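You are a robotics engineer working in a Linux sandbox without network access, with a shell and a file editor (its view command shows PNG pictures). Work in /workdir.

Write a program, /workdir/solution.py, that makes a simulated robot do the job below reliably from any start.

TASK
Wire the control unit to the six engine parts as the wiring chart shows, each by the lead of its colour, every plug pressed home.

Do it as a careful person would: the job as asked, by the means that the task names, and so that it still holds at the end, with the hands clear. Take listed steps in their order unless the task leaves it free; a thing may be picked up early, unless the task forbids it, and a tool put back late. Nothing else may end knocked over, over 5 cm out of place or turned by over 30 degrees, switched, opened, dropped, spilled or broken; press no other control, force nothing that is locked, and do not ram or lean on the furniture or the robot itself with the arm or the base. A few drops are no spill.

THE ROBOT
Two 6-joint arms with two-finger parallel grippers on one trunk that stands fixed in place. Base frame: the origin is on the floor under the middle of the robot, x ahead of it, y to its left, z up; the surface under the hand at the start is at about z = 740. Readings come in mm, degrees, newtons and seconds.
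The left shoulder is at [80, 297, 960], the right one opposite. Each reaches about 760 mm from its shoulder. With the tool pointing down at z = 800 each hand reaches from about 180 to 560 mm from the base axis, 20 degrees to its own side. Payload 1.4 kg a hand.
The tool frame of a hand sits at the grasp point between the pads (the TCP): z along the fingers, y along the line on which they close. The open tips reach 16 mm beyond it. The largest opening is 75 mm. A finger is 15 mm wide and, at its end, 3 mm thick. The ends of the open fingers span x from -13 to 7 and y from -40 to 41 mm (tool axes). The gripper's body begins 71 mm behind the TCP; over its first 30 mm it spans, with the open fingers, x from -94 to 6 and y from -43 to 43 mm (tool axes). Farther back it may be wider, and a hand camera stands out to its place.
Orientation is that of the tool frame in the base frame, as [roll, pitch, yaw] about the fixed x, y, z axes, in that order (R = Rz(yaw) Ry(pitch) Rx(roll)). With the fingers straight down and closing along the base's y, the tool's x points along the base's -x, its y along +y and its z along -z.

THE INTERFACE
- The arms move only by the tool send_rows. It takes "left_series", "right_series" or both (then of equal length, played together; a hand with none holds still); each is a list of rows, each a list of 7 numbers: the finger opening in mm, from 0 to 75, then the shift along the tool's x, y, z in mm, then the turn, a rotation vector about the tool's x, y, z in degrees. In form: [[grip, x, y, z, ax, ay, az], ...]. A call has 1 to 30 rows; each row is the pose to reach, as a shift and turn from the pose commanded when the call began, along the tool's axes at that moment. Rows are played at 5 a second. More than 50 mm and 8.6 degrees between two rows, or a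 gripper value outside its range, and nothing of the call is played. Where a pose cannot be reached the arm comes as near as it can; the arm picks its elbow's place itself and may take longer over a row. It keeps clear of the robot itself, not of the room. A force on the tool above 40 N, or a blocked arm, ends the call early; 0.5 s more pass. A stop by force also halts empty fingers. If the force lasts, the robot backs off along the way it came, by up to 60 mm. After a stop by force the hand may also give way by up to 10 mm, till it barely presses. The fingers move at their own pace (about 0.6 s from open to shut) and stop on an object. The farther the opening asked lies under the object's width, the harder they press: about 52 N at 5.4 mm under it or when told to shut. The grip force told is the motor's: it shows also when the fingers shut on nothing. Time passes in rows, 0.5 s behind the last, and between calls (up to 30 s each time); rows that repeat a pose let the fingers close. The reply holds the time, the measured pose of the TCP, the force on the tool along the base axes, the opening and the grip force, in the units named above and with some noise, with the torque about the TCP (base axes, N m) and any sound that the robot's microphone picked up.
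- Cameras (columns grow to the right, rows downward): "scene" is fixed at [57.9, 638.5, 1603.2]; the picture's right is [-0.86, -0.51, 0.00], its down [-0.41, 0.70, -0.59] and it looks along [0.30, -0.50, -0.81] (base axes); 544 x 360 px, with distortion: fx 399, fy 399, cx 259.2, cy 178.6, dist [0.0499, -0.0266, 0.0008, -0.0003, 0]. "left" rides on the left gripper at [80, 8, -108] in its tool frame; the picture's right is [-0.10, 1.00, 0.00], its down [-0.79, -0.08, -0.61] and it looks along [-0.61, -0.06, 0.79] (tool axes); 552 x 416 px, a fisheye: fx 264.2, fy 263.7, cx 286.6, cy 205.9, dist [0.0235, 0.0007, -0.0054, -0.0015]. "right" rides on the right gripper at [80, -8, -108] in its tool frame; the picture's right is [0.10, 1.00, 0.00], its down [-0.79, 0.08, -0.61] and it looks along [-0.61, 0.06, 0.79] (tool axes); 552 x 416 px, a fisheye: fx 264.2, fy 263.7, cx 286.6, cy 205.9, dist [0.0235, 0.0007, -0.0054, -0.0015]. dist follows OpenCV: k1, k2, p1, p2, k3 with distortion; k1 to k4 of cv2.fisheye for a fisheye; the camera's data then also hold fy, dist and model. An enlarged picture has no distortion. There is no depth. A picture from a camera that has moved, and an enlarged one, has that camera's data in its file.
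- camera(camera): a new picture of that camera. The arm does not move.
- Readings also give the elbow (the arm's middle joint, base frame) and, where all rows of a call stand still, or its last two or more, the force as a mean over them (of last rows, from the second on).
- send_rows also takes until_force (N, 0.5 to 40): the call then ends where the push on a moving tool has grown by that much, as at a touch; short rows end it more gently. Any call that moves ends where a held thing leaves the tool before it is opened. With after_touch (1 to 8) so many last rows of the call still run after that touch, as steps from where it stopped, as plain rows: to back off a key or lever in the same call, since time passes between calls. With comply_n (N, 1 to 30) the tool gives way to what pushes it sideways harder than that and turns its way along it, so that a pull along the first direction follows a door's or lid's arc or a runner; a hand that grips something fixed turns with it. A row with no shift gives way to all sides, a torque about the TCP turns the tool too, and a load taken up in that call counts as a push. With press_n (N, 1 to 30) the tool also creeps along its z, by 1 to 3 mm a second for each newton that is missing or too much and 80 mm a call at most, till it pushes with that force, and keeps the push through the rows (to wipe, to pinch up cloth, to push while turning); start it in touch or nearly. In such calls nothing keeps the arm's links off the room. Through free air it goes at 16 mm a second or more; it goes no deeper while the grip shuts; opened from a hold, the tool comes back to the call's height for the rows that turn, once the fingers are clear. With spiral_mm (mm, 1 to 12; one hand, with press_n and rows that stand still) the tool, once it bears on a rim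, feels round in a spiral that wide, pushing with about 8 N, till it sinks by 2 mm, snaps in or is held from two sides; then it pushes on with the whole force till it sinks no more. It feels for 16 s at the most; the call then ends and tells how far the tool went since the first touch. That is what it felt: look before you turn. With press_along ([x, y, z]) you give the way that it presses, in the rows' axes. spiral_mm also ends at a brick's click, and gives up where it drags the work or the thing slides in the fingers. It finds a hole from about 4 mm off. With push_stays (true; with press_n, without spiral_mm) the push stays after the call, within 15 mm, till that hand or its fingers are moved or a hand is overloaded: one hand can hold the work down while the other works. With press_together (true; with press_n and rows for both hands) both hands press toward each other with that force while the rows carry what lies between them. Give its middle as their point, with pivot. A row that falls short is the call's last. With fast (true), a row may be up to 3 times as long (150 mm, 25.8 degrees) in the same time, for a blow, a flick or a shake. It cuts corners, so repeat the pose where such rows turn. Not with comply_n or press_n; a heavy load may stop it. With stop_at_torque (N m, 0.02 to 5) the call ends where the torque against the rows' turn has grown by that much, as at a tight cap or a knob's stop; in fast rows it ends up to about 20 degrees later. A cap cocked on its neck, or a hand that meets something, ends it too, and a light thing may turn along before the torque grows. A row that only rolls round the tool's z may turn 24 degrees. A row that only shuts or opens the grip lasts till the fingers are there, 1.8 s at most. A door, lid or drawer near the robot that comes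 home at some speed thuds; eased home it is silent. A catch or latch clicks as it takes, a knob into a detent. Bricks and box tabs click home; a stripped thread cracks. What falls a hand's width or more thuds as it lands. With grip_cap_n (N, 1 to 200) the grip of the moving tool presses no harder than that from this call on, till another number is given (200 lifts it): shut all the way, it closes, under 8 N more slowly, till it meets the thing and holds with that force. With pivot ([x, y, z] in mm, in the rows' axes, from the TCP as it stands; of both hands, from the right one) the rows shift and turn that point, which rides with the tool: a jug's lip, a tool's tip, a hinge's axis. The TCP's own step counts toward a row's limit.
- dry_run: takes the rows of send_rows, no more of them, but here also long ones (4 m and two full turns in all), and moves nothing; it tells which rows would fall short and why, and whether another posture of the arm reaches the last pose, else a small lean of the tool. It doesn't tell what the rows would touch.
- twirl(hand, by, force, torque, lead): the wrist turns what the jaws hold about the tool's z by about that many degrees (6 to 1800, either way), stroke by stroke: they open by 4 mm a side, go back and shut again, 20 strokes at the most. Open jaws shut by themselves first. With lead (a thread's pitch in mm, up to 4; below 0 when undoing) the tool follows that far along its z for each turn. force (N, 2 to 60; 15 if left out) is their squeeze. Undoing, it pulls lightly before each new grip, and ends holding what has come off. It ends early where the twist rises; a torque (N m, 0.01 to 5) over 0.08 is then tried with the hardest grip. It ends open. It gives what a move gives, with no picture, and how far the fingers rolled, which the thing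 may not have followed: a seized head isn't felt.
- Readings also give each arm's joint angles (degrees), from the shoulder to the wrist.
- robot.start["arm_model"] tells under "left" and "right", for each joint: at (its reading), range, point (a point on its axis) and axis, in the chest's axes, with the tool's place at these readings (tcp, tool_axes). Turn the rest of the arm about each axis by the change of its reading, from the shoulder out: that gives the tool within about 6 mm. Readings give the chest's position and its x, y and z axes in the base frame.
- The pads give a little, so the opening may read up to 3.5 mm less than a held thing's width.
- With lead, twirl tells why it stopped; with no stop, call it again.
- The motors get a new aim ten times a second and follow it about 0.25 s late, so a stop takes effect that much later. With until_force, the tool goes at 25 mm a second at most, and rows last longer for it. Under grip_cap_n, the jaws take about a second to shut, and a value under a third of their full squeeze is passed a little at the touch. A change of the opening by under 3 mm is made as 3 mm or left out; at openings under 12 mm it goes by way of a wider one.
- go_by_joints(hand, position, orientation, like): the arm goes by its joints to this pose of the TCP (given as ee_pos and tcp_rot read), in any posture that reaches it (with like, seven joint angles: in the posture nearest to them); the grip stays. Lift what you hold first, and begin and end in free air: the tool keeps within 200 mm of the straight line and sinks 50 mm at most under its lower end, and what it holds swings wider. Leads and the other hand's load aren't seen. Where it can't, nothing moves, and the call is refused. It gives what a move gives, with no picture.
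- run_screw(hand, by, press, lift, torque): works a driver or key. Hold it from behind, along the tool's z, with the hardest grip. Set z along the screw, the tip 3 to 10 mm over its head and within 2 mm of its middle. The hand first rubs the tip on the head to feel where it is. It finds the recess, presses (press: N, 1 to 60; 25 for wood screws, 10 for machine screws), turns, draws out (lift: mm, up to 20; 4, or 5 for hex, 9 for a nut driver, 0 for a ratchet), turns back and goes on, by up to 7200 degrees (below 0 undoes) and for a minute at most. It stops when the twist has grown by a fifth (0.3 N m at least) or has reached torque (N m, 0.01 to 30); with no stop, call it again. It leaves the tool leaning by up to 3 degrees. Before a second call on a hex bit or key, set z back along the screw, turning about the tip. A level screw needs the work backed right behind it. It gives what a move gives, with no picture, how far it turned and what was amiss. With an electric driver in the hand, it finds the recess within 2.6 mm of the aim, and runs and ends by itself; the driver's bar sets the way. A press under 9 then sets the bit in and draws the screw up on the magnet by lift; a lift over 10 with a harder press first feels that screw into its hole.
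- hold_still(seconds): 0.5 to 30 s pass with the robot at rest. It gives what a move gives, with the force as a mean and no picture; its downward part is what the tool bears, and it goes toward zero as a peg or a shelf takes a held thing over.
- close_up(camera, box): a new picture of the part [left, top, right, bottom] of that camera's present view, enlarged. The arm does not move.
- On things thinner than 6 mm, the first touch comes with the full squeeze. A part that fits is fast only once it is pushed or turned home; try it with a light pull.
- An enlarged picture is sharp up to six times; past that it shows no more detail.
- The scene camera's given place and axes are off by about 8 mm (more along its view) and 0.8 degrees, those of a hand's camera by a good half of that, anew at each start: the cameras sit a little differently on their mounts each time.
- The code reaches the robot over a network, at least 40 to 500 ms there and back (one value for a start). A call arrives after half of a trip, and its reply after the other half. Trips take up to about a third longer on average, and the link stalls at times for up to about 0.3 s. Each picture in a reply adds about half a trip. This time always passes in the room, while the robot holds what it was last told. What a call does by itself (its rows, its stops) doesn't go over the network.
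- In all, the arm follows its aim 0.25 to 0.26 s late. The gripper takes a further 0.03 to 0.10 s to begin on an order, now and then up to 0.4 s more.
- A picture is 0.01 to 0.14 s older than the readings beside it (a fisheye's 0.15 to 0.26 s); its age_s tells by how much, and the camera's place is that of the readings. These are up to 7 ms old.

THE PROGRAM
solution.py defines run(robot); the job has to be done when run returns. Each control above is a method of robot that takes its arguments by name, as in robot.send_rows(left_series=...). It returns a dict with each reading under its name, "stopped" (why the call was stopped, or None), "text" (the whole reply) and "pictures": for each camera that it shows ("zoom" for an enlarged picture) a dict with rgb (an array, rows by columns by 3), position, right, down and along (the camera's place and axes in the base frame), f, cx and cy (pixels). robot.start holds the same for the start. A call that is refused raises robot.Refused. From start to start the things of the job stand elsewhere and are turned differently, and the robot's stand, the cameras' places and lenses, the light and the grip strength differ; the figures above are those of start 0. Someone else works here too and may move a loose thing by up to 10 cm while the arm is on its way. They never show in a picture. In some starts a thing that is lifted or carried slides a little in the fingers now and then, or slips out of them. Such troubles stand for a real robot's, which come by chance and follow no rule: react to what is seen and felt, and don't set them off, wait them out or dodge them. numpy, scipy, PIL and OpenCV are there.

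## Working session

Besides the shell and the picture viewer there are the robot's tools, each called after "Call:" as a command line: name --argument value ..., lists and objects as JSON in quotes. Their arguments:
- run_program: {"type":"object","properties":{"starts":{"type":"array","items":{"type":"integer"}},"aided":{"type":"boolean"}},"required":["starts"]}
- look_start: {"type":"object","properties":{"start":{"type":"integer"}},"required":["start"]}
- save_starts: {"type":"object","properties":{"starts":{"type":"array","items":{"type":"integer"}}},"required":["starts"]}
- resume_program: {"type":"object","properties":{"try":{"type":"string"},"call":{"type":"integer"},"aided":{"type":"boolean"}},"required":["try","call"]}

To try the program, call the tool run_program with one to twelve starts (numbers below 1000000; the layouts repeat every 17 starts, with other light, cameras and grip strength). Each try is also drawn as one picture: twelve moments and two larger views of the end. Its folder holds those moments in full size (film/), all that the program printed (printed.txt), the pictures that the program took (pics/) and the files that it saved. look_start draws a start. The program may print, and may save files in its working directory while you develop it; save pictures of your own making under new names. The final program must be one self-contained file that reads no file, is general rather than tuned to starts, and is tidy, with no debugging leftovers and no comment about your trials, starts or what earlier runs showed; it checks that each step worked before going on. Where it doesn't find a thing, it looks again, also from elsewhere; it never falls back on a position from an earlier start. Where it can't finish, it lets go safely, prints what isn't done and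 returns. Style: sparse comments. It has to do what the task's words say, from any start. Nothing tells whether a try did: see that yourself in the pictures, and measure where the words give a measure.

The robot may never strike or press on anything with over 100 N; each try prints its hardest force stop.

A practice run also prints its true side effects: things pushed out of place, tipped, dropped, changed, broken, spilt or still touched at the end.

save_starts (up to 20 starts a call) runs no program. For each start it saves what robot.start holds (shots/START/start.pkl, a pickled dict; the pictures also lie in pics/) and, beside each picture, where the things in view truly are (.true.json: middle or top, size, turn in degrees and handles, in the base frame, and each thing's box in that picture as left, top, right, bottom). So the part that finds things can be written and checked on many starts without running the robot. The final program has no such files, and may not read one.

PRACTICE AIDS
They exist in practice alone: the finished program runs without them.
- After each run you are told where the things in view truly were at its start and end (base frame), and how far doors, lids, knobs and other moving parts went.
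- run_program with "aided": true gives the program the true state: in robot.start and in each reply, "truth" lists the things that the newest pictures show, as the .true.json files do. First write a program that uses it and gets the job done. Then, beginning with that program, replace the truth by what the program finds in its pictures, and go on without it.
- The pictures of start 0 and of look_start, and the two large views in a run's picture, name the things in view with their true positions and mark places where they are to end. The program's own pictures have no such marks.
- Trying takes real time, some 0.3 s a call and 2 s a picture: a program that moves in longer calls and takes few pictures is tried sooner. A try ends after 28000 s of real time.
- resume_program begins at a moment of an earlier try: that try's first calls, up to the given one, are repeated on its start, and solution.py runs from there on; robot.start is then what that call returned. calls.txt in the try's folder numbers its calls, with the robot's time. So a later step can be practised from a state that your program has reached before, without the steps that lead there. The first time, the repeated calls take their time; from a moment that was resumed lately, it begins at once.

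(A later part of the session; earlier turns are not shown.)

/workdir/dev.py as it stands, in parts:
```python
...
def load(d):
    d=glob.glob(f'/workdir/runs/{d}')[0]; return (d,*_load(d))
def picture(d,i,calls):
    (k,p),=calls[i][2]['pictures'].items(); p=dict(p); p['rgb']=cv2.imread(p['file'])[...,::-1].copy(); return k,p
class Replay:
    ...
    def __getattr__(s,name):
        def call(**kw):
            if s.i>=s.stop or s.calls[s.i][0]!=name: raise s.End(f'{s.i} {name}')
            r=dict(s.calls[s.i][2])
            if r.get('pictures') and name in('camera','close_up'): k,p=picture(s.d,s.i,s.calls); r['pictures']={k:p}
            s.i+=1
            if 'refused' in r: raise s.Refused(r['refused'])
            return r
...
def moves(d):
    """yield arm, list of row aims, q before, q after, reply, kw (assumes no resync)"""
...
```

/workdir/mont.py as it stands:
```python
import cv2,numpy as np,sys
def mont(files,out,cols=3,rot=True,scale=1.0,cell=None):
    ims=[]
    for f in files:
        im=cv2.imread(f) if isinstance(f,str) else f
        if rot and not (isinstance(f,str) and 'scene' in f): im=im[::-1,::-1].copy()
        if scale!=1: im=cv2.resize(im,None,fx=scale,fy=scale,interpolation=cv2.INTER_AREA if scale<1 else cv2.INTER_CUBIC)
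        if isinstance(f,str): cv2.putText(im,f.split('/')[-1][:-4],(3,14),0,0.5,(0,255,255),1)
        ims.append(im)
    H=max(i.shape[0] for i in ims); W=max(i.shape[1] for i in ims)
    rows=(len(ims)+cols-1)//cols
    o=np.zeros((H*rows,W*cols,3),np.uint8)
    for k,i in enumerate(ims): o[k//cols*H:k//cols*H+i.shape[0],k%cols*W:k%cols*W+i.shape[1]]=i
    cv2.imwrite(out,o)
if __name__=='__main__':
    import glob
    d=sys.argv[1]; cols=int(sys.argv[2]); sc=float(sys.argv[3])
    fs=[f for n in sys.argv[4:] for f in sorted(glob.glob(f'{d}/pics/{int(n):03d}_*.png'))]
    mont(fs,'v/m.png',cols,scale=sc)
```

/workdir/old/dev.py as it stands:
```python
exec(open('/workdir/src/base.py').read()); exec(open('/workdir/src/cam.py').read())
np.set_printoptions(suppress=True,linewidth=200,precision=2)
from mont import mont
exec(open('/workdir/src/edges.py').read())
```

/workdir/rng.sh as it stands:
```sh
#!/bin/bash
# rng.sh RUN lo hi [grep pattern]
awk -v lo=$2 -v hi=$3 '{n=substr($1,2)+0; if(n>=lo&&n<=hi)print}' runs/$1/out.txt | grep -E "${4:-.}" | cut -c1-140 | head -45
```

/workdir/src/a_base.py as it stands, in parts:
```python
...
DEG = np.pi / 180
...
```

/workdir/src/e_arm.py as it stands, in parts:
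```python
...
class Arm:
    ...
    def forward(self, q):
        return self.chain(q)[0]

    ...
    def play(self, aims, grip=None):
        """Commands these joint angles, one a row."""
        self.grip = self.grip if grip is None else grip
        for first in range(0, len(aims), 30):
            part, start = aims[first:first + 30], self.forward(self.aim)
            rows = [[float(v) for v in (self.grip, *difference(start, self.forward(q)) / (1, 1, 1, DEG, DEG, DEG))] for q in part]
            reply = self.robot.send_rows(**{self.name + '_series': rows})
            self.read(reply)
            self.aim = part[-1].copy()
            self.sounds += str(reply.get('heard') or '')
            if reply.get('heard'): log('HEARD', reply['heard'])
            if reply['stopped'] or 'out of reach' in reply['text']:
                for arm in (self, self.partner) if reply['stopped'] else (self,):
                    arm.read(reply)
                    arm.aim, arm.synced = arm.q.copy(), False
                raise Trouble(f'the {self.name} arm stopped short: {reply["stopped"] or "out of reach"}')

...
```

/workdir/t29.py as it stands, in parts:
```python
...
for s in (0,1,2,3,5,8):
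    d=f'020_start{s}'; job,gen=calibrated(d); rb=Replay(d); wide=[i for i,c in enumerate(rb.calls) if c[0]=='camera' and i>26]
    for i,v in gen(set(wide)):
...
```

View /workdir/v/m.png

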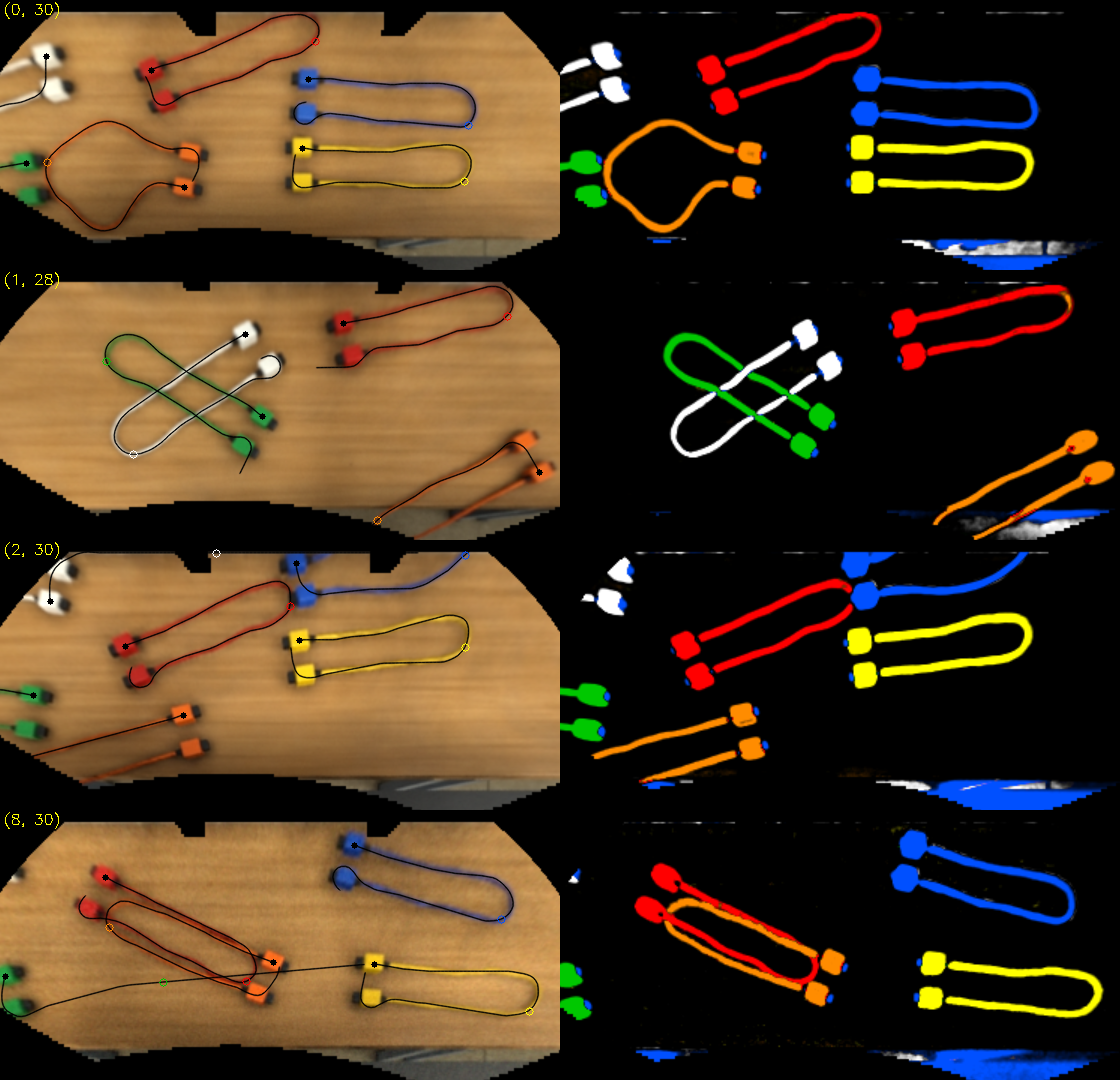

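```bash
cd /workdir && cat > t31.py <<'E'
from dev import *
for s in (2,8):
  n=0
  for i,a,aims,q0,q,r,kw in moves(f'020_start{s}'):
    if 'out of reach' in r['text']:
        t=r['text']; k=t.index('out of reach'); n+=1
        if n<6: print(s,i+1,a.name,len(aims)-1,'aim',a.forward(aims[-1])[:3,3].round(),(aims[-1]/DEG).round(),'at',(q/DEG).round(),'|',t[max(k-60,0):k+210].replace('\n',' '))
E
python3 t31.py
```

```text
2 171 left 3 aim [279. -34. 777.] [ -63.   44.   92.   53.  -27. -113.] at [ -62.   42.   94.   52.  -28. -112.] |  117.8, 112.3] left_elbow: [153.0, 124.9, 1155.0] left hand out of reach, approached as far as the arm can: row 3 (row 3: the arm would meet the robot's body; short by 5.0 mm and 0.0 degrees) right_ee_pos: [287.1, -445.5, 1008.9] right_tcp_rot: [-178.4, 14.5, 158.5] rig
2 173 left 6 aim [269. -34. 822.] [ -64.   38.   90.   61.  -27. -114.] at [ -62.   42.   94.   52.  -28. -112.] |  117.6, 112.3] left_elbow: [153.0, 124.9, 1155.0] left hand out of reach, approached as far as the arm can: row 1 (row 1: the arm would meet the robot's body; short by 7.0 mm and 0.0 degrees) right_ee_pos: [287.0, -445.6, 1008.9] right_tcp_rot: [-178.4, 14.5, 158.5] rig
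2 180 left 2 aim [279. -23. 790.] [ -62.   40.   95.   53.  -28. -113.] at [ -62.   40.   93.   55.  -27. -112.] |  117.3, 112.2] left_elbow: [149.1, 134.1, 1163.8] left hand out of reach, approached as far as the arm can: row 2 (row 2: the arm would meet the robot's body; short by 5.0 mm and 0.0 degrees) right_ee_pos: [286.7, -445.6, 1008.8] right_tcp_rot: [-178.4, 14.5, 158.5] rig
2 214 right 6 aim [307.  75. 804.] [63. 43. 87. 42. 31. 74.] at [62. 47. 88. 36. 31. 73.] | 20.8, 73.1] right_elbow: [160.0, -109.9, 1138.9] right hand out of reach, approached as far as the arm can: row 3 (row 3: the arm would meet the robot's body; short by 7.0 mm and 0.0 degrees) right joints allow a turn about the tool's z of: [40.0, 0.0] chest position: [
2 216 right 6 aim [297.  75. 849.] [64. 38. 85. 50. 31. 75.] at [62. 47. 88. 36. 31. 73.] | 20.8, 73.0] right_elbow: [160.0, -109.9, 1138.9] right hand out of reach, approached as far as the arm can: row 1 (row 1: the arm would meet the robot's body; short by 8.0 mm and 0.0 degrees) right joints allow a turn about the tool's z of: [40.0, 0.0] chest position: [
8 472 left 5 aim [195. -96. 798.] [-62.  41.  93.  47.  38.  96.] at [-62.  40.  92.  48.  38.  96.] | , 52.5, -95.9] left_elbow: [150.0, 133.1, 1161.9] left hand out of reach, approached as far as the arm can: row 4 (row 4: the arm would meet the robot's body; short by 4.0 mm and 0.0 degrees) right_ee_pos: [292.5, -459.4, 1013.2] right_tcp_rot: [-178.2, 17.6, 158.9] rig
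8 480 left 6 aim [191. -96. 789.] [-62.  44.  91.  48.  38.  97.] at [-62.  40.  89.  53.  38.  96.] | , 52.1, -96.3] left_elbow: [149.0, 132.0, 1161.9] left hand out of reach, approached as far as the arm can: row 5 (row 5: the arm would meet the robot's body; short by 23.0 mm and 0.0 degrees) right_ee_pos: [292.0, -460.3, 1015.3] right_tcp_rot: [-178.2, 17.9, 158.9] ri
8 486 left 21 aim [234. 356. 801.] [ 32.  -1. 151.  36.  30. 109.] at [ 32.  -5. 149.  41.  29. 109.] | , 60.8, -108.8] left_elbow: [59.0, 300.1, 1223.3] left hand out of reach, approached as far as the arm can: row 20 (row 20: the arm would meet the robot's body; short by 16.0 mm and 0.0 degrees) right_ee_pos: [292.1, -460.5, 1016.3] right_tcp_rot: [-178.2, 18.1, 158.9] 
8 572 left 3 aim [ 191. -101.  786.] [-62.  44.  91.  47.  39.  97.] at [-61.  42.  90.  49.  38.  97.] | , 51.9, -96.8] left_elbow: [154.9, 126.8, 1156.1] left hand out of reach, approached as far as the arm can: row 1 (row 1: the arm would meet the robot's body; short by 3.0 mm and 0.0 degrees) right_ee_pos: [291.6, -460.2, 1016.6] right_tcp_rot: [-178.3, 18.2, 158.9] rig
8 580 left 6 aim [ 186. -100.  783.] [-63.  44.  91.  47.  39.  96.] at [-62.  41.  89.  53.  38.  96.] | , 52.4, -96.0] left_elbow: [149.9, 130.0, 1160.0] left hand out of reach, approached as far as the arm can: row 5 (row 5: the arm would meet the robot's body; short by 20.0 mm and 0.0 degrees) right_ee_pos: [290.9, -459.5, 1017.9] right_tcp_rot: [-178.1, 18.2, 158.8] ri
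```

```bash
cd /workdir && ./rng.sh 020_start0 402 412 "nose|press|touch|HEARD"; echo; ./rng.sh 020_start2 247 257 "nose|press|touch|HEARD"; echo; ./rng.sh 020_start3 346 360 "nose|press|touch|HEARD"; echo; ./rng.sh 020_start8 626 663 "nose|press|touch|HEARD"; python3 - <<'E'
from dev import *
ims=[]
for s,ns in((5,(68,71,87,91)),(0,(409,411)),(2,(254,256)),(3,(355,357)),(8,(631,647))):
    d,start,calls=load(f'020_start{s}')
    for n in ns:
        i=max(i for i in range(n) if calls[i][0]=='close_up'); im=picture(d,i,calls)[1]['rgb'][::-1,::-1,::-1]; h=im.shape[0]; c=im.shape[1]//2
        im=cv2.resize(im[h//6:h-h//6,c-h//3:c+h//3],(300,300),interpolation=cv2.INTER_CUBIC); cv2.putText(im,f'{s} {i+1}',(3,14),0,.5,(0,255,255),2); ims.append(im)
mont(ims,'v/m.png',6,rot=False)
E
```

```text
[402] nose [-12.72   0.35  -0.53] [-0.28 -0.34  0.12] [-2.3 -2.2  0.3]
[404] nose [-3.36 -0.6   0.44] [-0.37 -0.36 -0.06] [-2.1 -1.9 -0.1]
[405] touch [1.34 0.81 0.07]
[406] press 5 [ 5.   -1.14  2.26] [-9.6 -2.6  0.8] snap
[407] nose [ 4.55 -0.46  2.08] [-0.46 -1.05 -0.1 ] [-9.6 -2.6  0.8]
[408] press 22.0 [-1.1   2.58 -1.58] [-1.   0.3  1.3] 
[409] nose [4.65 2.37 0.3 ] [-0.71  0.27  0.33] [-1.   0.3  1.3]
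[410] press stop the right arm stopped short: stopped in row 11 (right hand): the arm was blocked; the commanded pose is now the measured on
[410] press 28.0 [-9.91 -8.99 -1.23] [-1.4 -0.9  0.1] 
[411] nose [-2.95 -5.89 -2.23] [-1.26  3.56  0.1 ] [-1.4 -0.9  0.1]

[247] nose [-12.17  -1.54   0.81] [ 0.    0.18 -0.05] [-5.   1.1  1.2]
[249] nose [-2.64  0.36 -0.2 ] [-0.09  0.13 -0.01] [-4.6  1.3  1.9]
[250] touch [ 1.94 -0.37  0.01]
[251] press 5 [2.42 0.65 1.86] [-7.9  1.1  1. ] 
[252] nose [ 3.2  -0.5   1.31] [-0.13 -0.13  0.2 ] [-7.9  1.1  1. ]
[253] press 22.0 [-0.94 -0.29 -5.43] [-3.3  0.8  0. ] 
[254] nose [ 3.01 -0.41 -3.89] [-0.08  1.23 -0.16] [-3.3  0.8  0. ]
[255] press stop the left arm stopped short: stopped in row 10 (left hand): the arm was blocked; the commanded pose is now the measured one
[255] press 28.0 [-14.05   3.09   2.79] [-4.7  0.5  1.4] 
[256] nose [-11.58   2.84  -2.97] [0.17 4.77 0.01] [-4.7  0.5  1.4]

[346] nose [-24.52  -1.21  -0.28] [-0.11 -0.32  0.03] [-4.7 -3.   0.2]
[348] nose [-10.31  -0.22   0.35] [-0.09 -0.24 -0.09] [-3.9 -1.9 -0.2]
[350] nose [-5.    0.2  -0.46] [-0.17 -0.26 -0.04] [-3.1 -2.6  0.2]
[351] touch [1.13 1.14 0.49]
[352] press 5 [ 3.29 -0.34  0.8 ] [-6.4 -0.4  1.4] 
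[353] nose [2.91 0.82 1.13] [ 0.01 -0.85 -0.18] [-6.4 -0.4  1.4]
[354] press 22.0 [-1.1  -2.87 -6.14] [-0.8  1.1 -0.5] 
[355] nose [ 2.52 -1.58 -6.37] [-0.88  1.48  0.24] [-0.8  1.1 -0.5]
[356] press stop the right arm stopped short: stopped in row 10 (right hand): the arm was blocked; the commanded pose is now the measured on
[356] press 28.0 [-9.75 -5.99  0.93] [-4.2 -1.8  0.1] 
[357] nose [-8.71 -6.6  -8.93] [-0.92  4.73  0.02] [-4.2 -1.8  0.1]

[626] nose [-12.69  -0.89  -0.71] [ 0.02  0.16 -0.04] [-3.   0.1 -0.3]
[628] nose [-4.89 -1.96 -1.49] [-0.15  0.45 -0.43] [-1.9  0.5  0.1]
[629] touch [-0.57 -2.06 -2.04]
[630] press 5 [1.19 1.56 0.4 ] [-9.4  0.7  0.7] snappop
[631] nose [-0.94 -1.87 -3.16] [ 0.05  1.67 -0.91] [-9.4  0.7  0.7]
[632] press 3 [-1.25 -0.96 -0.73] [-1.8  1.3  0.5] snappop
[638] nose [-32.99   0.03   6.86] [-0.69 -7.35  0.1 ] [-1.9  0.6  1.6]
[640] nose [-25.18   1.41  -2.05] [-0.36 -6.77  0.22] [-1.6  0.2  0.9]
[642] nose [-9.9  -2.54  2.26] [-0.9  -7.79  0.31] [-3.6  1.3  0.8]
[644] nose [-4.47 -0.72 -0.54] [-0.98 -6.36  0.2 ] [-3.7  1.2  1.3]
[645] touch [-0.5  -0.35 -2.03]
[646] press 5 [ 2.67  1.17 -1.49] [-7.6  1.6 -0.3] snappop
[647] nose [ 0.96 -0.16 -2.59] [-0.32 -9.85 -0.03] [-7.6  1.6 -0.3]
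[648] press 3 [-1.24 -0.97 -0.85] [-1.8 -1.2  1.7] snappop
[654] nose [-29.91   0.5    1.46] [-0.11 -2.78  0.07] [-2.9  0.1  0.8]
[656] nose [-22.65   1.08  -2.73] [-0.17  2.26  0.47] [-2.4  1.9  0.3]
[658] nose [-12.72  -1.37   2.04] [-0.2  -2.03  0.03] [-2.3  0.8 -0.4]
[660] nose [-2.55 -0.33  2.43] [-0.21 -4.25  0.14] [-3.   1.5  0.5]
```

```bash
cd /workdir && ls -la src old && wc -l src/*.py && cat build.sh
```

```text
old:
total 76
drwxr-xr-x  5 agent agent 4096 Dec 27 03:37 .
drwxr-xr-x 11 agent agent 4096 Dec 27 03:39 ..
-rw-r--r--  1 agent agent 5592 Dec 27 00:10 ba.py
-rw-r--r--  1 agent agent 4514 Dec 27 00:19 ba2.py
-rw-r--r--  1 agent agent 2449 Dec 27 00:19 ba3.py
-rw-r--r--  1 agent agent  210 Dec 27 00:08 dev.py
-rw-r--r--  1 agent agent  216 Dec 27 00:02 kin.py
-rw-r--r--  1 agent agent  889 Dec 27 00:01 sheet.py
drwxr-xr-x  2 agent agent 4096 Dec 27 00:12 src
drwxr-xr-x  2 agent agent 4096 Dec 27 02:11 src016
drwxr-xr-x  2 agent agent 4096 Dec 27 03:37 src020
-rw-r--r--  1 agent agent 1038 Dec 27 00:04 t1.py
-rw-r--r--  1 agent agent  931 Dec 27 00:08 t2.py
-rw-r--r--  1 agent agent 1319 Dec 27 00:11 t3.py
-rw-r--r--  1 agent agent  810 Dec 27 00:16 t4.py
-rw-r--r--  1 agent agent 1667 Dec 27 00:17 t5.py
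-rw-r--r--  1 agent agent  798 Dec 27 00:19 t6.py

src:
total 104
drwxr-xr-x  2 agent agent  4096 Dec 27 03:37 .
drwxr-xr-x 11 agent agent  4096 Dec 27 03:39 ..
-rw-r--r--  1 agent agent  3894 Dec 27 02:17 a_base.py
-rw-r--r--  1 agent agent 10934 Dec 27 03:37 b_view.py
-rw-r--r--  1 agent agent  5105 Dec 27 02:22 c_bench.py
-rw-r--r--  1 agent agent  7618 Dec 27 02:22 d_plug.py
-rw-r--r--  1 agent agent 12356 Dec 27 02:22 e_arm.py
-rw-r--r--  1 agent agent  4262 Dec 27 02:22 f_room.py
-rw-r--r--  1 agent agent  2744 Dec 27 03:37 g_map.py
-rw-r--r--  1 agent agent  3129 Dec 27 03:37 h_find.py
-rw-r--r--  1 agent agent  6375 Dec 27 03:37 i_plan.py
-rw-r--r--  1 agent agent 16996 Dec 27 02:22 j_job.py
-rw-r--r--  1 agent agent  2818 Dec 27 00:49 z_dev.py
  136 src/a_base.py
  215 src/b_view.py
  100 src/c_bench.py
  141 src/d_plug.py
  245 src/e_arm.py
   86 src/f_room.py
   50 src/g_map.py
   60 src/h_find.py
  119 src/i_plan.py
  327 src/j_job.py
   64 src/z_dev.py
 1543 total
#!/bin/bash
# usage: build.sh [extra file]  -> dev build
cd /workdir; cat src/[a-y]_*.py $1 src/z_dev.py > solution.py; python3 -m py_compile solution.py && wc -l solution.py
```

View /workdir/v/m.png

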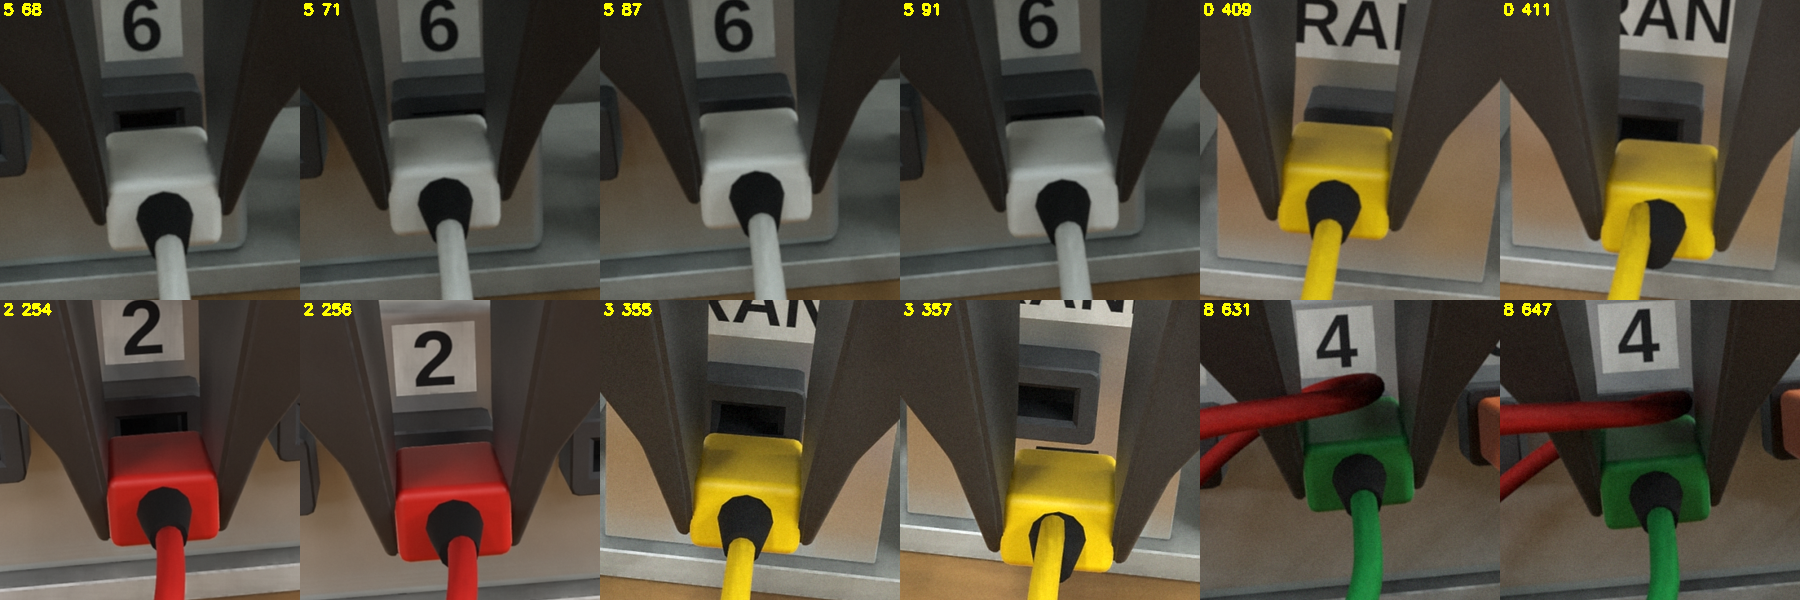

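```bash
cd /workdir && cat src/a_base.py src/b_view.py src/c_bench.py
```

```text
"""Wires the control unit to the six engine parts, one plug at a time.

Lengths are in mm and angles in radians. The bench frame has its origin in the
middle of the row of socket mouths, x into the sockets and z up. A plug's frame
has its origin in the middle of its body, x along its nose and y across its width.
"""
import cv2
import numpy as np
from scipy.ndimage import gaussian_filter1d
from scipy.spatial import ConvexHull
from scipy.spatial.transform import Rotation

DEG = np.pi / 180
TABLE = 740.
SOCKET_HEIGHT = 47.
SOCKETS = {'PEDAL': 362., 'AIR': 266., 'OXYGEN': 176., '1': 100., '2': 60., '3': 20., '4': -20.,
           '5': -60., '6': -100., 'CRANK': -176., 'COIL': -258., 'THROTTLE': -362.}
CHART = {'blue': ('1', 'AIR'), 'red': ('2', 'PEDAL'), 'yellow': ('3', 'CRANK'),
         'green': ('4', 'OXYGEN'), 'orange': ('5', 'THROTTLE'), 'white': ('6', 'COIL')}
BODY = np.array([12., 10., 7.])
NOSE_TIP = 22.
WOOD = np.array([170., 125., 72.])
X, Y, Z = np.eye(3)


class Trouble(Exception):
    """A step did not work; the caller looks again and retries."""


# ---------------------------------------------------------------- geometry

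def norm(v, **kw):
    return np.linalg.norm(v, axis=-1, **kw)


def unit(v):
    return v / np.maximum(norm(v, keepdims=True), 1e-12)


def ramp(v, zero, one):
    return np.clip((v - zero) / (one - zero), 0, 1)


def wrap(angle):
    return (angle + np.pi) % (2 * np.pi) - np.pi


def turn(v):
    return cv2.Rodrigues(np.asarray(v, float))[0]


def about(axis, angle):
    c, s = np.cos(angle), np.sin(angle)
    return np.array((((1, 0, 0), (0, c, -s), (0, s, c)), ((c, 0, s), (0, 1, 0), (-s, 0, c)), ((c, -s, 0), (s, c, 0), (0, 0, 1)))[axis])


def turn_of(R):
    return Rotation.from_matrix(R).as_rotvec()


def frame(R=None, p=(0, 0, 0)):
    T = np.eye(4)
    T[:3, 3] = p
    if R is not None:
        T[:3, :3] = R
    return T


def inv(T):
    return frame(T[:3, :3].T, -T[:3, :3].T @ T[:3, 3])


def apply(T, P):
    return np.asarray(P, float) @ T[:3, :3].T + T[:3, 3]


def shifted(T, d):
    return frame(T[:3, :3], T[:3, 3] + d)


def nudged(T, x):
    return T @ frame(turn(x[3:]), x[:3])


def difference(A, B):
    """The shift and turn, in A's axes, that lead from A to B."""
    D = inv(A) @ B
    return np.r_[D[:3, 3], turn_of(D[:3, :3])]


def heading_of(T):
    return np.arctan2(T[1, 0], T[0, 0])


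def tool_axes(heading, tilt):
    """Fingers down, then swung forward by tilt; the camera trails behind."""
    return turn(Z * heading) @ turn(-Y * tilt) @ np.diag([-1., 1, -1])


def corners(lo, hi):
    return np.array([(x, y, z) for x in (lo[0], hi[0]) for y in (lo[1], hi[1]) for z in (lo[2], hi[2])], float)


def planes_of(points):
    return np.unique(ConvexHull(points).equations.round(6), axis=0)


def hidden(P, eye, planes, margin=0.):
    """Which points a convex solid hides from the eye."""
    start = planes[:, :3] @ eye + planes[:, 3] - margin
    rate = (P - eye) @ planes[:, :3].T
    t = -start / np.where(np.abs(rate) < 1e-9, 1e-9, rate)
    enter = np.where(rate < 0, t, 0).max(-1).clip(0)
    return enter < np.where(rate >= 0, t, 1).min(-1).clip(None, 1)


def box_distance(P, lo, hi):
    d = np.maximum(np.subtract(lo, P), np.subtract(P, hi))
    return norm(np.maximum(d, 0)) + np.minimum(d.max(-1), 0)


# Cuts through a finger: tool z, the x of its sloping edge, its thickness.
FINGER = [(16, -4.3, 3), (-3, -22, 6.2), (-20, -38, 10.5), (-45, -66, 20), (-62, -94, 26)]
CAMERA_BODY = ((62, -26, -140), (108, 26, -94))
HAND_BODY = ((-96, -47, -250), (7, 47, -60))


def gripper_solids(width):
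    solids = [corners(*HAND_BODY)]
    for side in (1, -1):
        for pair in zip(FINGER, FINGER[1:]):
            solids.append(np.array([(x, side * (width / 2 + y), z)
                                    for z, far, thick in pair for x in (7, far) for y in (0, thick)]))
    return solids


# ---------------------------------------------------------------- pictures

def sample(image, uv):
    flat = np.asarray(uv, np.float32).reshape(-1, 2)
    padded = np.concatenate([flat, np.zeros((-len(flat) % 1024, 2), np.float32)]).reshape(-1, 1024, 2)
    out = cv2.remap(image, padded, None, cv2.INTER_LINEAR, borderMode=cv2.BORDER_REPLICATE)
    return out.reshape((-1,) + image.shape[2:])[:len(flat)].reshape(np.shape(uv)[:-1] + image.shape[2:])


# Where each hue begins, is sure from and to, and ends, in degrees.
HUES = {'red': (-35, -20, 8, 13), 'orange': (8, 13, 23, 27), 'wood': (23, 27, 37, 41), 'yellow': (37, 41, 60, 70),
        'green': (70, 95, 160, 180), 'blue': (190, 205, 250, 270)}


def likeness(rgb, colour):
    """From 0 to 1, how well balanced pixels fit a colour."""
    hue, saturation, value = cv2.cvtColor(np.float32(rgb).reshape(1, -1, 3), cv2.COLOR_RGB2HSV).T.reshape(3, *rgb.shape[:-1])
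    if colour == 'white':
        return ramp(saturation, .28, .18) * ramp(value, 100, 145)
    if colour == 'dark':
        return ramp(saturation * value / (value + 10), .42, .27) * ramp(value, 150, 105)
    pale = .12 if colour == 'wood' else .35 if colour == 'yellow' else .22
    return np.interp((hue + 60) % 360 - 60, HUES[colour], (0, 1, 1, 0)) * ramp(saturation, pale, pale + .14) * ramp(value, 25, 50)


class View:
    """A hand camera's picture, with its lens and the state of the hand."""

    def __init__(self, picture, arm):
        self.f = np.array([picture['f'], picture.get('fy', picture['f'])], float)
        self.c = np.array([picture['cx'], picture['cy']], float)
        self.k = np.array(picture['dist']) if picture.get('model') == 'fisheye' else None
        self.size = np.array(picture['rgb'].shape[1::-1])
        u, _, vt = np.linalg.svd(np.array([picture['right'], picture['down'], picture['along']]).T)
        self.reported = frame(u @ vt, picture['position'])
        self.arm, self.q, self.width = arm, arm.q.copy(), arm.width
        self.rgb = picture['rgb'].astype(np.float32)
        if arm.gain is not None:
            self.rgb *= arm.gain.astype(np.float32)
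            small = self.rgb[::4, ::4]
            wood = (likeness(small, 'wood') > .8) & (small[..., 0] > 50) & (small[..., 2] < .6 * small[..., 0])
            if wood.mean() > .06:
                self.rgb *= np.float32(np.clip(WOOD[0] / np.median(small[wood][:, 0]), .6, 1.6))
        self.gripper = [planes_of(solid) for solid in gripper_solids(self.width)]

    @property
    def pose(self):
        return self.arm.true_pose(self.q) @ self.arm.mount

    def distort(self, t):
        u = t * t
        return 1 + u * (self.k[0] + u * (self.k[1] + u * (self.k[2] + u * self.k[3])))

    def project(self, P):
        if self.k is None:
            return P[..., :2] / np.maximum(P[..., 2:], 1e-3) * self.f + self.c
        t = np.minimum(np.arctan2(norm(P[..., :2], keepdims=True), P[..., 2:]), 1.4)
        return unit(P[..., :2]) * t * self.distort(t) * self.f + self.c

    def rays(self, uv):
        p = (np.asarray(uv, float) - self.c) / self.f
        if self.k is None:
            return unit(np.concatenate([p, np.ones_like(p[..., :1])], -1))
        r = t = np.minimum(norm(p, keepdims=True), 1.25)
        for _ in range(5):
            t = r / self.distort(t)
        return np.concatenate([unit(p) * np.sin(t), np.cos(t)], -1)

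    def sees(self, P, margin=1.):
        """Which points (camera frame) lie in the picture and clear of the gripper."""
        uv = self.project(P)
        seen = (uv > 3).all(-1) & (uv < self.size - 4).all(-1) & (P[..., 2] > .52 * norm(P))
        if margin is not None:
            mount = self.arm.mount
            in_tool = apply(mount, P)
            for planes in self.gripper:
                seen &= ~hidden(in_tool, mount[:3, 3], planes, margin)
        return seen


# Edge samples are rows of ten: point, direction, outward side and kind.
DARK_INSIDE, LIGHT_INSIDE, METAL_INSIDE, PLUG_BODY, PLUG_DARK = range(5)


def line(a, b, outward, count, kind):
    a, b = np.asarray(a, float), np.asarray(b, float)
    rows = np.empty((count, 10))
    rows[:, :3] = a + (np.arange(count)[:, None] + .5) / count * (b - a)
    rows[:, 3:] = (*unit(b - a), *outward, kind)
    return rows


def rectangle(x, y, z, width, height, counts, kind):
    w, h = width / 2, height / 2
    return np.vstack([line((x, y - w + .8, z + s * h), (x, y + w - .8, z + s * h), s * Z, counts[0], kind) for s in (1, -1)]
                     + [line((x, y + s * w, z - h + .8), (x, y + s * w, z + h - .8), s * Y, counts[1], kind) for s in (1, -1)])


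def outline(middle, half, radius, eye, counts, kind):
    """The silhouette of a rounded box as seen from the eye."""
    rows, inner, axes = [np.empty((0, 10))], np.subtract(half, radius), np.eye(3)
    for a, b, c in ((0, 1, 2), (1, 2, 0), (2, 0, 1)):
        for sb, sc in ((1, 1), (1, -1), (-1, 1), (-1, -1)):
            edge = middle + sb * inner[b] * axes[b] + sc * inner[c] * axes[c]
            v = eye - edge
            if counts[a] and (v[b] * sb > radius) != (v[c] * sc > radius):
                reach = np.arccos(min(radius / np.hypot(v[b], v[c]), 1))
                angles = np.arctan2(v[c], v[b]) + np.array([reach, -reach])
                angle = angles[np.argmax(np.cos(angles) * sb + np.sin(angles) * sc)]
                n, d = np.cos(angle) * axes[b] + np.sin(angle) * axes[c], (inner[a] - .3) * axes[a]
                rows.append(line(edge + radius * n - d, edge + radius * n + d, n, counts[a], kind))
    return np.vstack(rows)


def edge_profiles(view, T, edges, reach, colour):
    """Each edge's place in the picture, its normal, and the edge strength along that normal."""
    P, R = apply(T, edges[:, :3]), T[:3, :3]
    uv = view.project(P)
    along = unit(view.project(P + .2 * edges[:, 3:6] @ R.T) - uv)
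    normal = along[:, ::-1] * [1, -1]
    normal *= np.sign(np.sum(normal * (view.project(P + .2 * edges[:, 6:9] @ R.T) - uv), 1, keepdims=True))
    steps = np.arange(-2 * reach - 6, 2 * reach + 7) / 2
    spread = np.array([-1., 0, 1])[:, None] * (1 if view.k is not None else 2)
    rgb = sample(view.rgb, uv[:, None, None] + steps[:, None, None] * normal[:, None, None]
                 + spread * along[:, None, None]).mean(2)
    slope = 2 * gaussian_filter1d(np.log(rgb + 60), 1.5, axis=1, order=1)
    kind = edges[:, 9, None]
    if colour is None:
        strength = np.select([kind == DARK_INSIDE, kind == LIGHT_INSIDE],
                             [slope.mean(2), -slope[..., 2]], 2 * (slope[..., 0] - slope[..., 2]))
    else:
        inside = np.where(kind == PLUG_BODY, likeness(rgb, colour), likeness(rgb, 'dark'))
        strength = norm(slope) * np.roll(inside, 5, 1) * (1 - .8 * np.roll(inside, -5, 1))
    return uv, normal, steps[6:-6], strength[:, 6:-6]


def fit_edges(view, T, edges_for, spread, reaches, colour=None, prior=None):
    """Refines a pose (camera frame) against a model's edges.

    Returns the pose, the information on it and the share of edges that fit."""
    prior = T if prior is None else prior
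    stiffness = np.diag(1 / np.square(spread))
    for reach in reaches:
        edges = edges_for(T)
        if len(edges) < 12:
            return T, np.zeros((6, 6)), 0.
        uv, normal, steps, strength = edge_profiles(view, T, edges, int(np.ceil(reach)) + 1, colour)
        rows = np.arange(len(edges))
        peak = 1 + (np.minimum(strength, .12 + .1 * strength) * np.exp(-.7 * (steps / reach) ** 2))[:, 1:-1].argmax(1)
        for _ in range(3):
            peak = np.clip(peak + np.argmax([strength[rows, peak + s] for s in (-1, 0, 1)], 0) - 1, 1, len(steps) - 2)
        a, b, c = (strength[rows, peak + s] for s in (-1, 0, 1))
        found = uv + normal * (steps[peak] + .5 * np.clip(.5 * (a - c) / np.minimum(a - 2 * b + c, -1e-9), -1, 1))[:, None]
        trust = ramp(b, .008, .03)

        def misfit(pose):
            return np.sum((view.project(apply(pose, edges[:, :3])) - found) * normal, 1)

        scale = max(reach / 3, .5)
        for _ in range(4):
            r = misfit(T)
            J = np.array([(misfit(nudged(T, e)) - r) / 1e-4 for e in np.eye(6) * 1e-4]).T
            weight = trust / (1 + (r / scale) ** 2) ** 2 / (2 * scale) ** 2
            information = J.T @ (J * weight[:, None])
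            T = nudged(T, np.linalg.solve(information + stiffness, stiffness @ difference(T, prior) - J.T @ (weight * r)))
    return T, information, float(np.mean((np.abs(misfit(T)) < 2 * scale) * trust))


def best_shift(view, T, edges, reach, colour=None, depths=(0,)):
    """Moves a model across and along the line of sight so that the most edges fall on edges in the picture."""
    if len(edges) < 12:
        return T
    middle = apply(T, edges[:, :3]).mean(0)
    centre, scales = view.project(middle), -np.array(depths) / (norm(middle) + depths)
    growth = np.abs(scales).max() * norm(view.project(apply(T, edges[:, :3])) - centre).max()
    uv, normal, steps, strength = edge_profiles(view, T, edges, int(1.5 * reach + growth) + 2, colour)
    strength = gaussian_filter1d(np.clip(strength, 0, .08), 1 + reach / 8, axis=1)
    grid = np.stack(np.meshgrid(*2 * [np.linspace(-reach, reach, 33)]), -1).reshape(-1, 2)
    offsets = grid @ normal.T + scales[:, None, None] * np.sum((uv - centre) * normal, 1)
    score = strength[np.arange(len(edges)), np.rint(2 * (offsets - steps[0])).astype(int)].sum(-1)
    depth, shift = np.unravel_index((score * (1 - .1 * (norm(grid) / reach) ** 2)).argmax(), score.shape)
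    a, b = view.rays([centre, centre + grid[shift]])
    return frame(turn(np.cross(a, b))) @ shifted(T, a * depths[depth])


def finger_edges(width, eye):
    rows = []
    for s in (1, -1):
        y = s * width / 2
        rows += [line((7, y + s * 2.97, 15), (7, y + s * 6.02, -2), s * Y, 10, DARK_INSIDE),
                 line((7, y + s * 6.42, -5), (7, y + s * 9.52, -18), s * Y, 6, DARK_INSIDE),
                 line((7, y + s * .5, 16), (7, y + s * 2, 16), Z, 6, DARK_INSIDE)]
        if s * eye[1] < width / 2 - 4:
            rows += [line((-5.25, y + s * .05, 15), (-24.7, y + s * .53, -6), -s * Y, 10, DARK_INSIDE),
                     line((5.5, y, 16), (-2.7, y, 16), -s * Y + .1 * Z, 4, DARK_INSIDE)]
    return np.vstack(rows)


def fit_fingers(view):
    """Where the camera sits in the tool frame, from a picture of the fingertips."""
    start = inv(view.arm.mount)

    def edges_for(T):
        edges = finger_edges(view.width, inv(T)[:3, 3])
        return edges[view.sees(apply(T, edges[:, :3]), None)]

    fits = []
    for depth in (0, -5, 5, -10, 10):
        T = shifted(start, Z * depth)
        T = shifted(start, best_shift(view, T, edges_for(T), 70)[:3, 3] - start[:3, 3])
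        fits.append(fit_edges(view, T, edges_for, [8] * 3 + [.002] * 3, (12, 8, 5, 3, 2), prior=start))
    T, _, share = max(fits, key=lambda fit: fit[2])
    return inv(T)[:3, 3], share


# ---------------------------------------------------------------- the bench in pictures

PLUG_SOLID = planes_of(corners((-22, -10, -7), (12, 10, 7)))
SOCKET_SOLID = planes_of(corners((0, -12, -9), (14, 12, 9)))
BENCH_EDGES = np.vstack(
    [rectangle(13.9, y, 21, 18.15, 16.15, (4, 4), LIGHT_INSIDE) if name.isdigit()
     else rectangle(13.8, y, 24, 64.15, 17.15, (10, 4), LIGHT_INSIDE) for name, y in SOCKETS.items()]
    + [line((7, -390, -47), (7, 390, -47), -Z, 70, METAL_INSIDE)])


def bench_edges(view, T, plugs):
    """The bench's visible edges; plugs are the poses (bench frame) of plugs in front of it."""
    eye = inv(T)[:3, 3]
    near = [y for y in SOCKETS.values() if norm(eye - Y * y) < 480]
    rows = [BENCH_EDGES]
    for y in near:
        rows.append(outline(np.array([7.93, y, 0]), (7.93, 12.15, 9.23), 3, eye, (3, 6, 4), DARK_INSIDE))
        if view.k is None:
            rows.append(rectangle(2.45, y, 0, 13.2, 7.2, (4, 2), DARK_INSIDE)[4:])
    edges = np.vstack(rows)
    sight = unit(eye - edges[:, :3])
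    edges = edges[(norm(eye - edges[:, :3]) < 480) & (sight[:, 0] < -.3) & view.sees(apply(T, edges[:, :3]), 1.5)]
    seen = np.ones(len(edges), bool)
    for y in near:
        own = (edges[:, 9] == DARK_INSIDE) & (np.abs(edges[:, 1] - y) < 15)
        seen &= own | ~hidden(edges[:, :3] - Y * y, eye - Y * y, SOCKET_SOLID, .5)
    for plug in plugs:
        seen &= ~hidden(apply(inv(plug), edges[:, :3]), apply(inv(plug), eye), PLUG_SOLID, 1.)
    return edges[seen]


def fit_bench(view, T, plugs=(), slack=6.):
    """Refines the bench's pose in the camera frame; slack is how far off it may be."""
    def edges_for(pose):
        return bench_edges(view, pose, plugs)

    edges = edges_for(T)
    if len(edges) < 16:
        return T, np.zeros((6, 6)), 0.
    middle = frame(p=np.median(edges[:, :3], 0))
    reach = slack * view.f[0] / np.percentile(norm(apply(T, edges[:, :3])), 30)
    start = best_shift(view, T, edges, reach)

    def centred(pose):
        rows = edges_for(pose @ inv(middle))
        rows[:, :3] -= middle[:3, 3]
        return rows

    reaches = (5, 4, 3, 2, 1.5) if view.k is not None else (10, 6, 4, 3, 2)
    pose, information, share = fit_edges(view, start @ middle, centred, [slack] * 3 + [slack / 250] * 3, reaches,
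                                         prior=T @ middle)
    lever = np.eye(6)
    lever[:3, 3:] = np.cross(middle[:3, 3], np.eye(3))
    return pose @ inv(middle), lever.T @ information @ lever, share


def search_bench(view):
    """Finds the bench in a wide picture with no guess of where it stands."""
    grey = np.log(cv2.GaussianBlur(view.rgb.mean(2), (0, 0), 1.5) + 20)
    dark = cv2.morphologyEx(grey, cv2.MORPH_BLACKHAT, np.ones((27, 27), np.uint8))
    dark = cv2.GaussianBlur(dark * likeness(cv2.GaussianBlur(view.rgb, (0, 0), 1.5), 'dark'), (0, 0), 3)
    rows, columns = np.nonzero((dark == cv2.dilate(dark, np.ones((13, 13), np.uint8))) & (dark > .2))
    camera, level = view.pose, TABLE + SOCKET_HEIGHT
    eye, rays = camera[:3, 3], view.rays(np.c_[columns, rows])
    lines = rays @ camera[:3, :3].T
    spots = eye + lines * ((level - eye[2]) / np.minimum(lines[:, 2], -.05))[:, None]
    keep = np.nonzero(view.sees(rays * 300, 4.) & (norm(spots - eye) < 700) & (spots[:, 0] > 350))[0]
    keep = keep[np.argsort(-dark[rows[keep], columns[keep]])][:30]
    ys = np.array(list(SOCKETS.values()))
    first, second = (index.ravel() for index in np.triu_indices(len(ys), 2))
    guesses = []
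    for a in keep:
        for b in keep:
            if not 70 < spots[a, 1] - spots[b, 1] < 450 or abs(spots[a, 0] - spots[b, 0]) > 160:
                continue
            for ratio in np.linspace(.86, 1.16, 7):
                step = (spots[a] - eye) - (spots[b] - eye) * ratio
                scale = (ys[first] - ys[second]) / norm(step)
                way = unit(step)
                for i in np.nonzero(np.abs(np.log(scale * ratio ** .5)) < .22)[0] if abs(way[2]) < .12 and way[1] > .85 else ():
                    inward = unit(np.cross(way, Z))
                    guesses.append(frame(np.c_[inward, way, np.cross(inward, way)],
                                         eye + (spots[a] - eye) * scale[i] - way * ys[first[i]] - 3 * inward))
    if not guesses:
        return None
    poses = inv(camera) @ np.array(guesses)
    mouths = np.c_[np.full(len(ys), 3.), ys, np.zeros(len(ys))]
    places = np.einsum('nij,kj->nki', poses[:, :3, :3], np.r_[mouths, mouths + (11, 20, 0), mouths + (11, 0, -24)])
    values = sample(np.minimum(dark, .5), view.project(places + poses[:, None, :3, 3])).reshape(len(poses), 3, -1)
    score = np.clip(values[:, 0] - values[:, 1:].mean(1), -.1, .3).sum(1)
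    fits = []
    for _ in range(8):
        best = score.argmax()
        fits.append(fit_bench(view, poses[best], slack=12))
        score[norm(poses[:, :3, 3] - poses[best, :3, 3]) < 14] = -np.inf
    T, _, _ = max(fits, key=lambda fit: fit[2])
    fits = [fit_bench(view, T @ frame(p=Y * shift), slack=8) for shift in (0, 40, -40, 80, -80)]
    return max(fits, key=lambda fit: fit[2])
```

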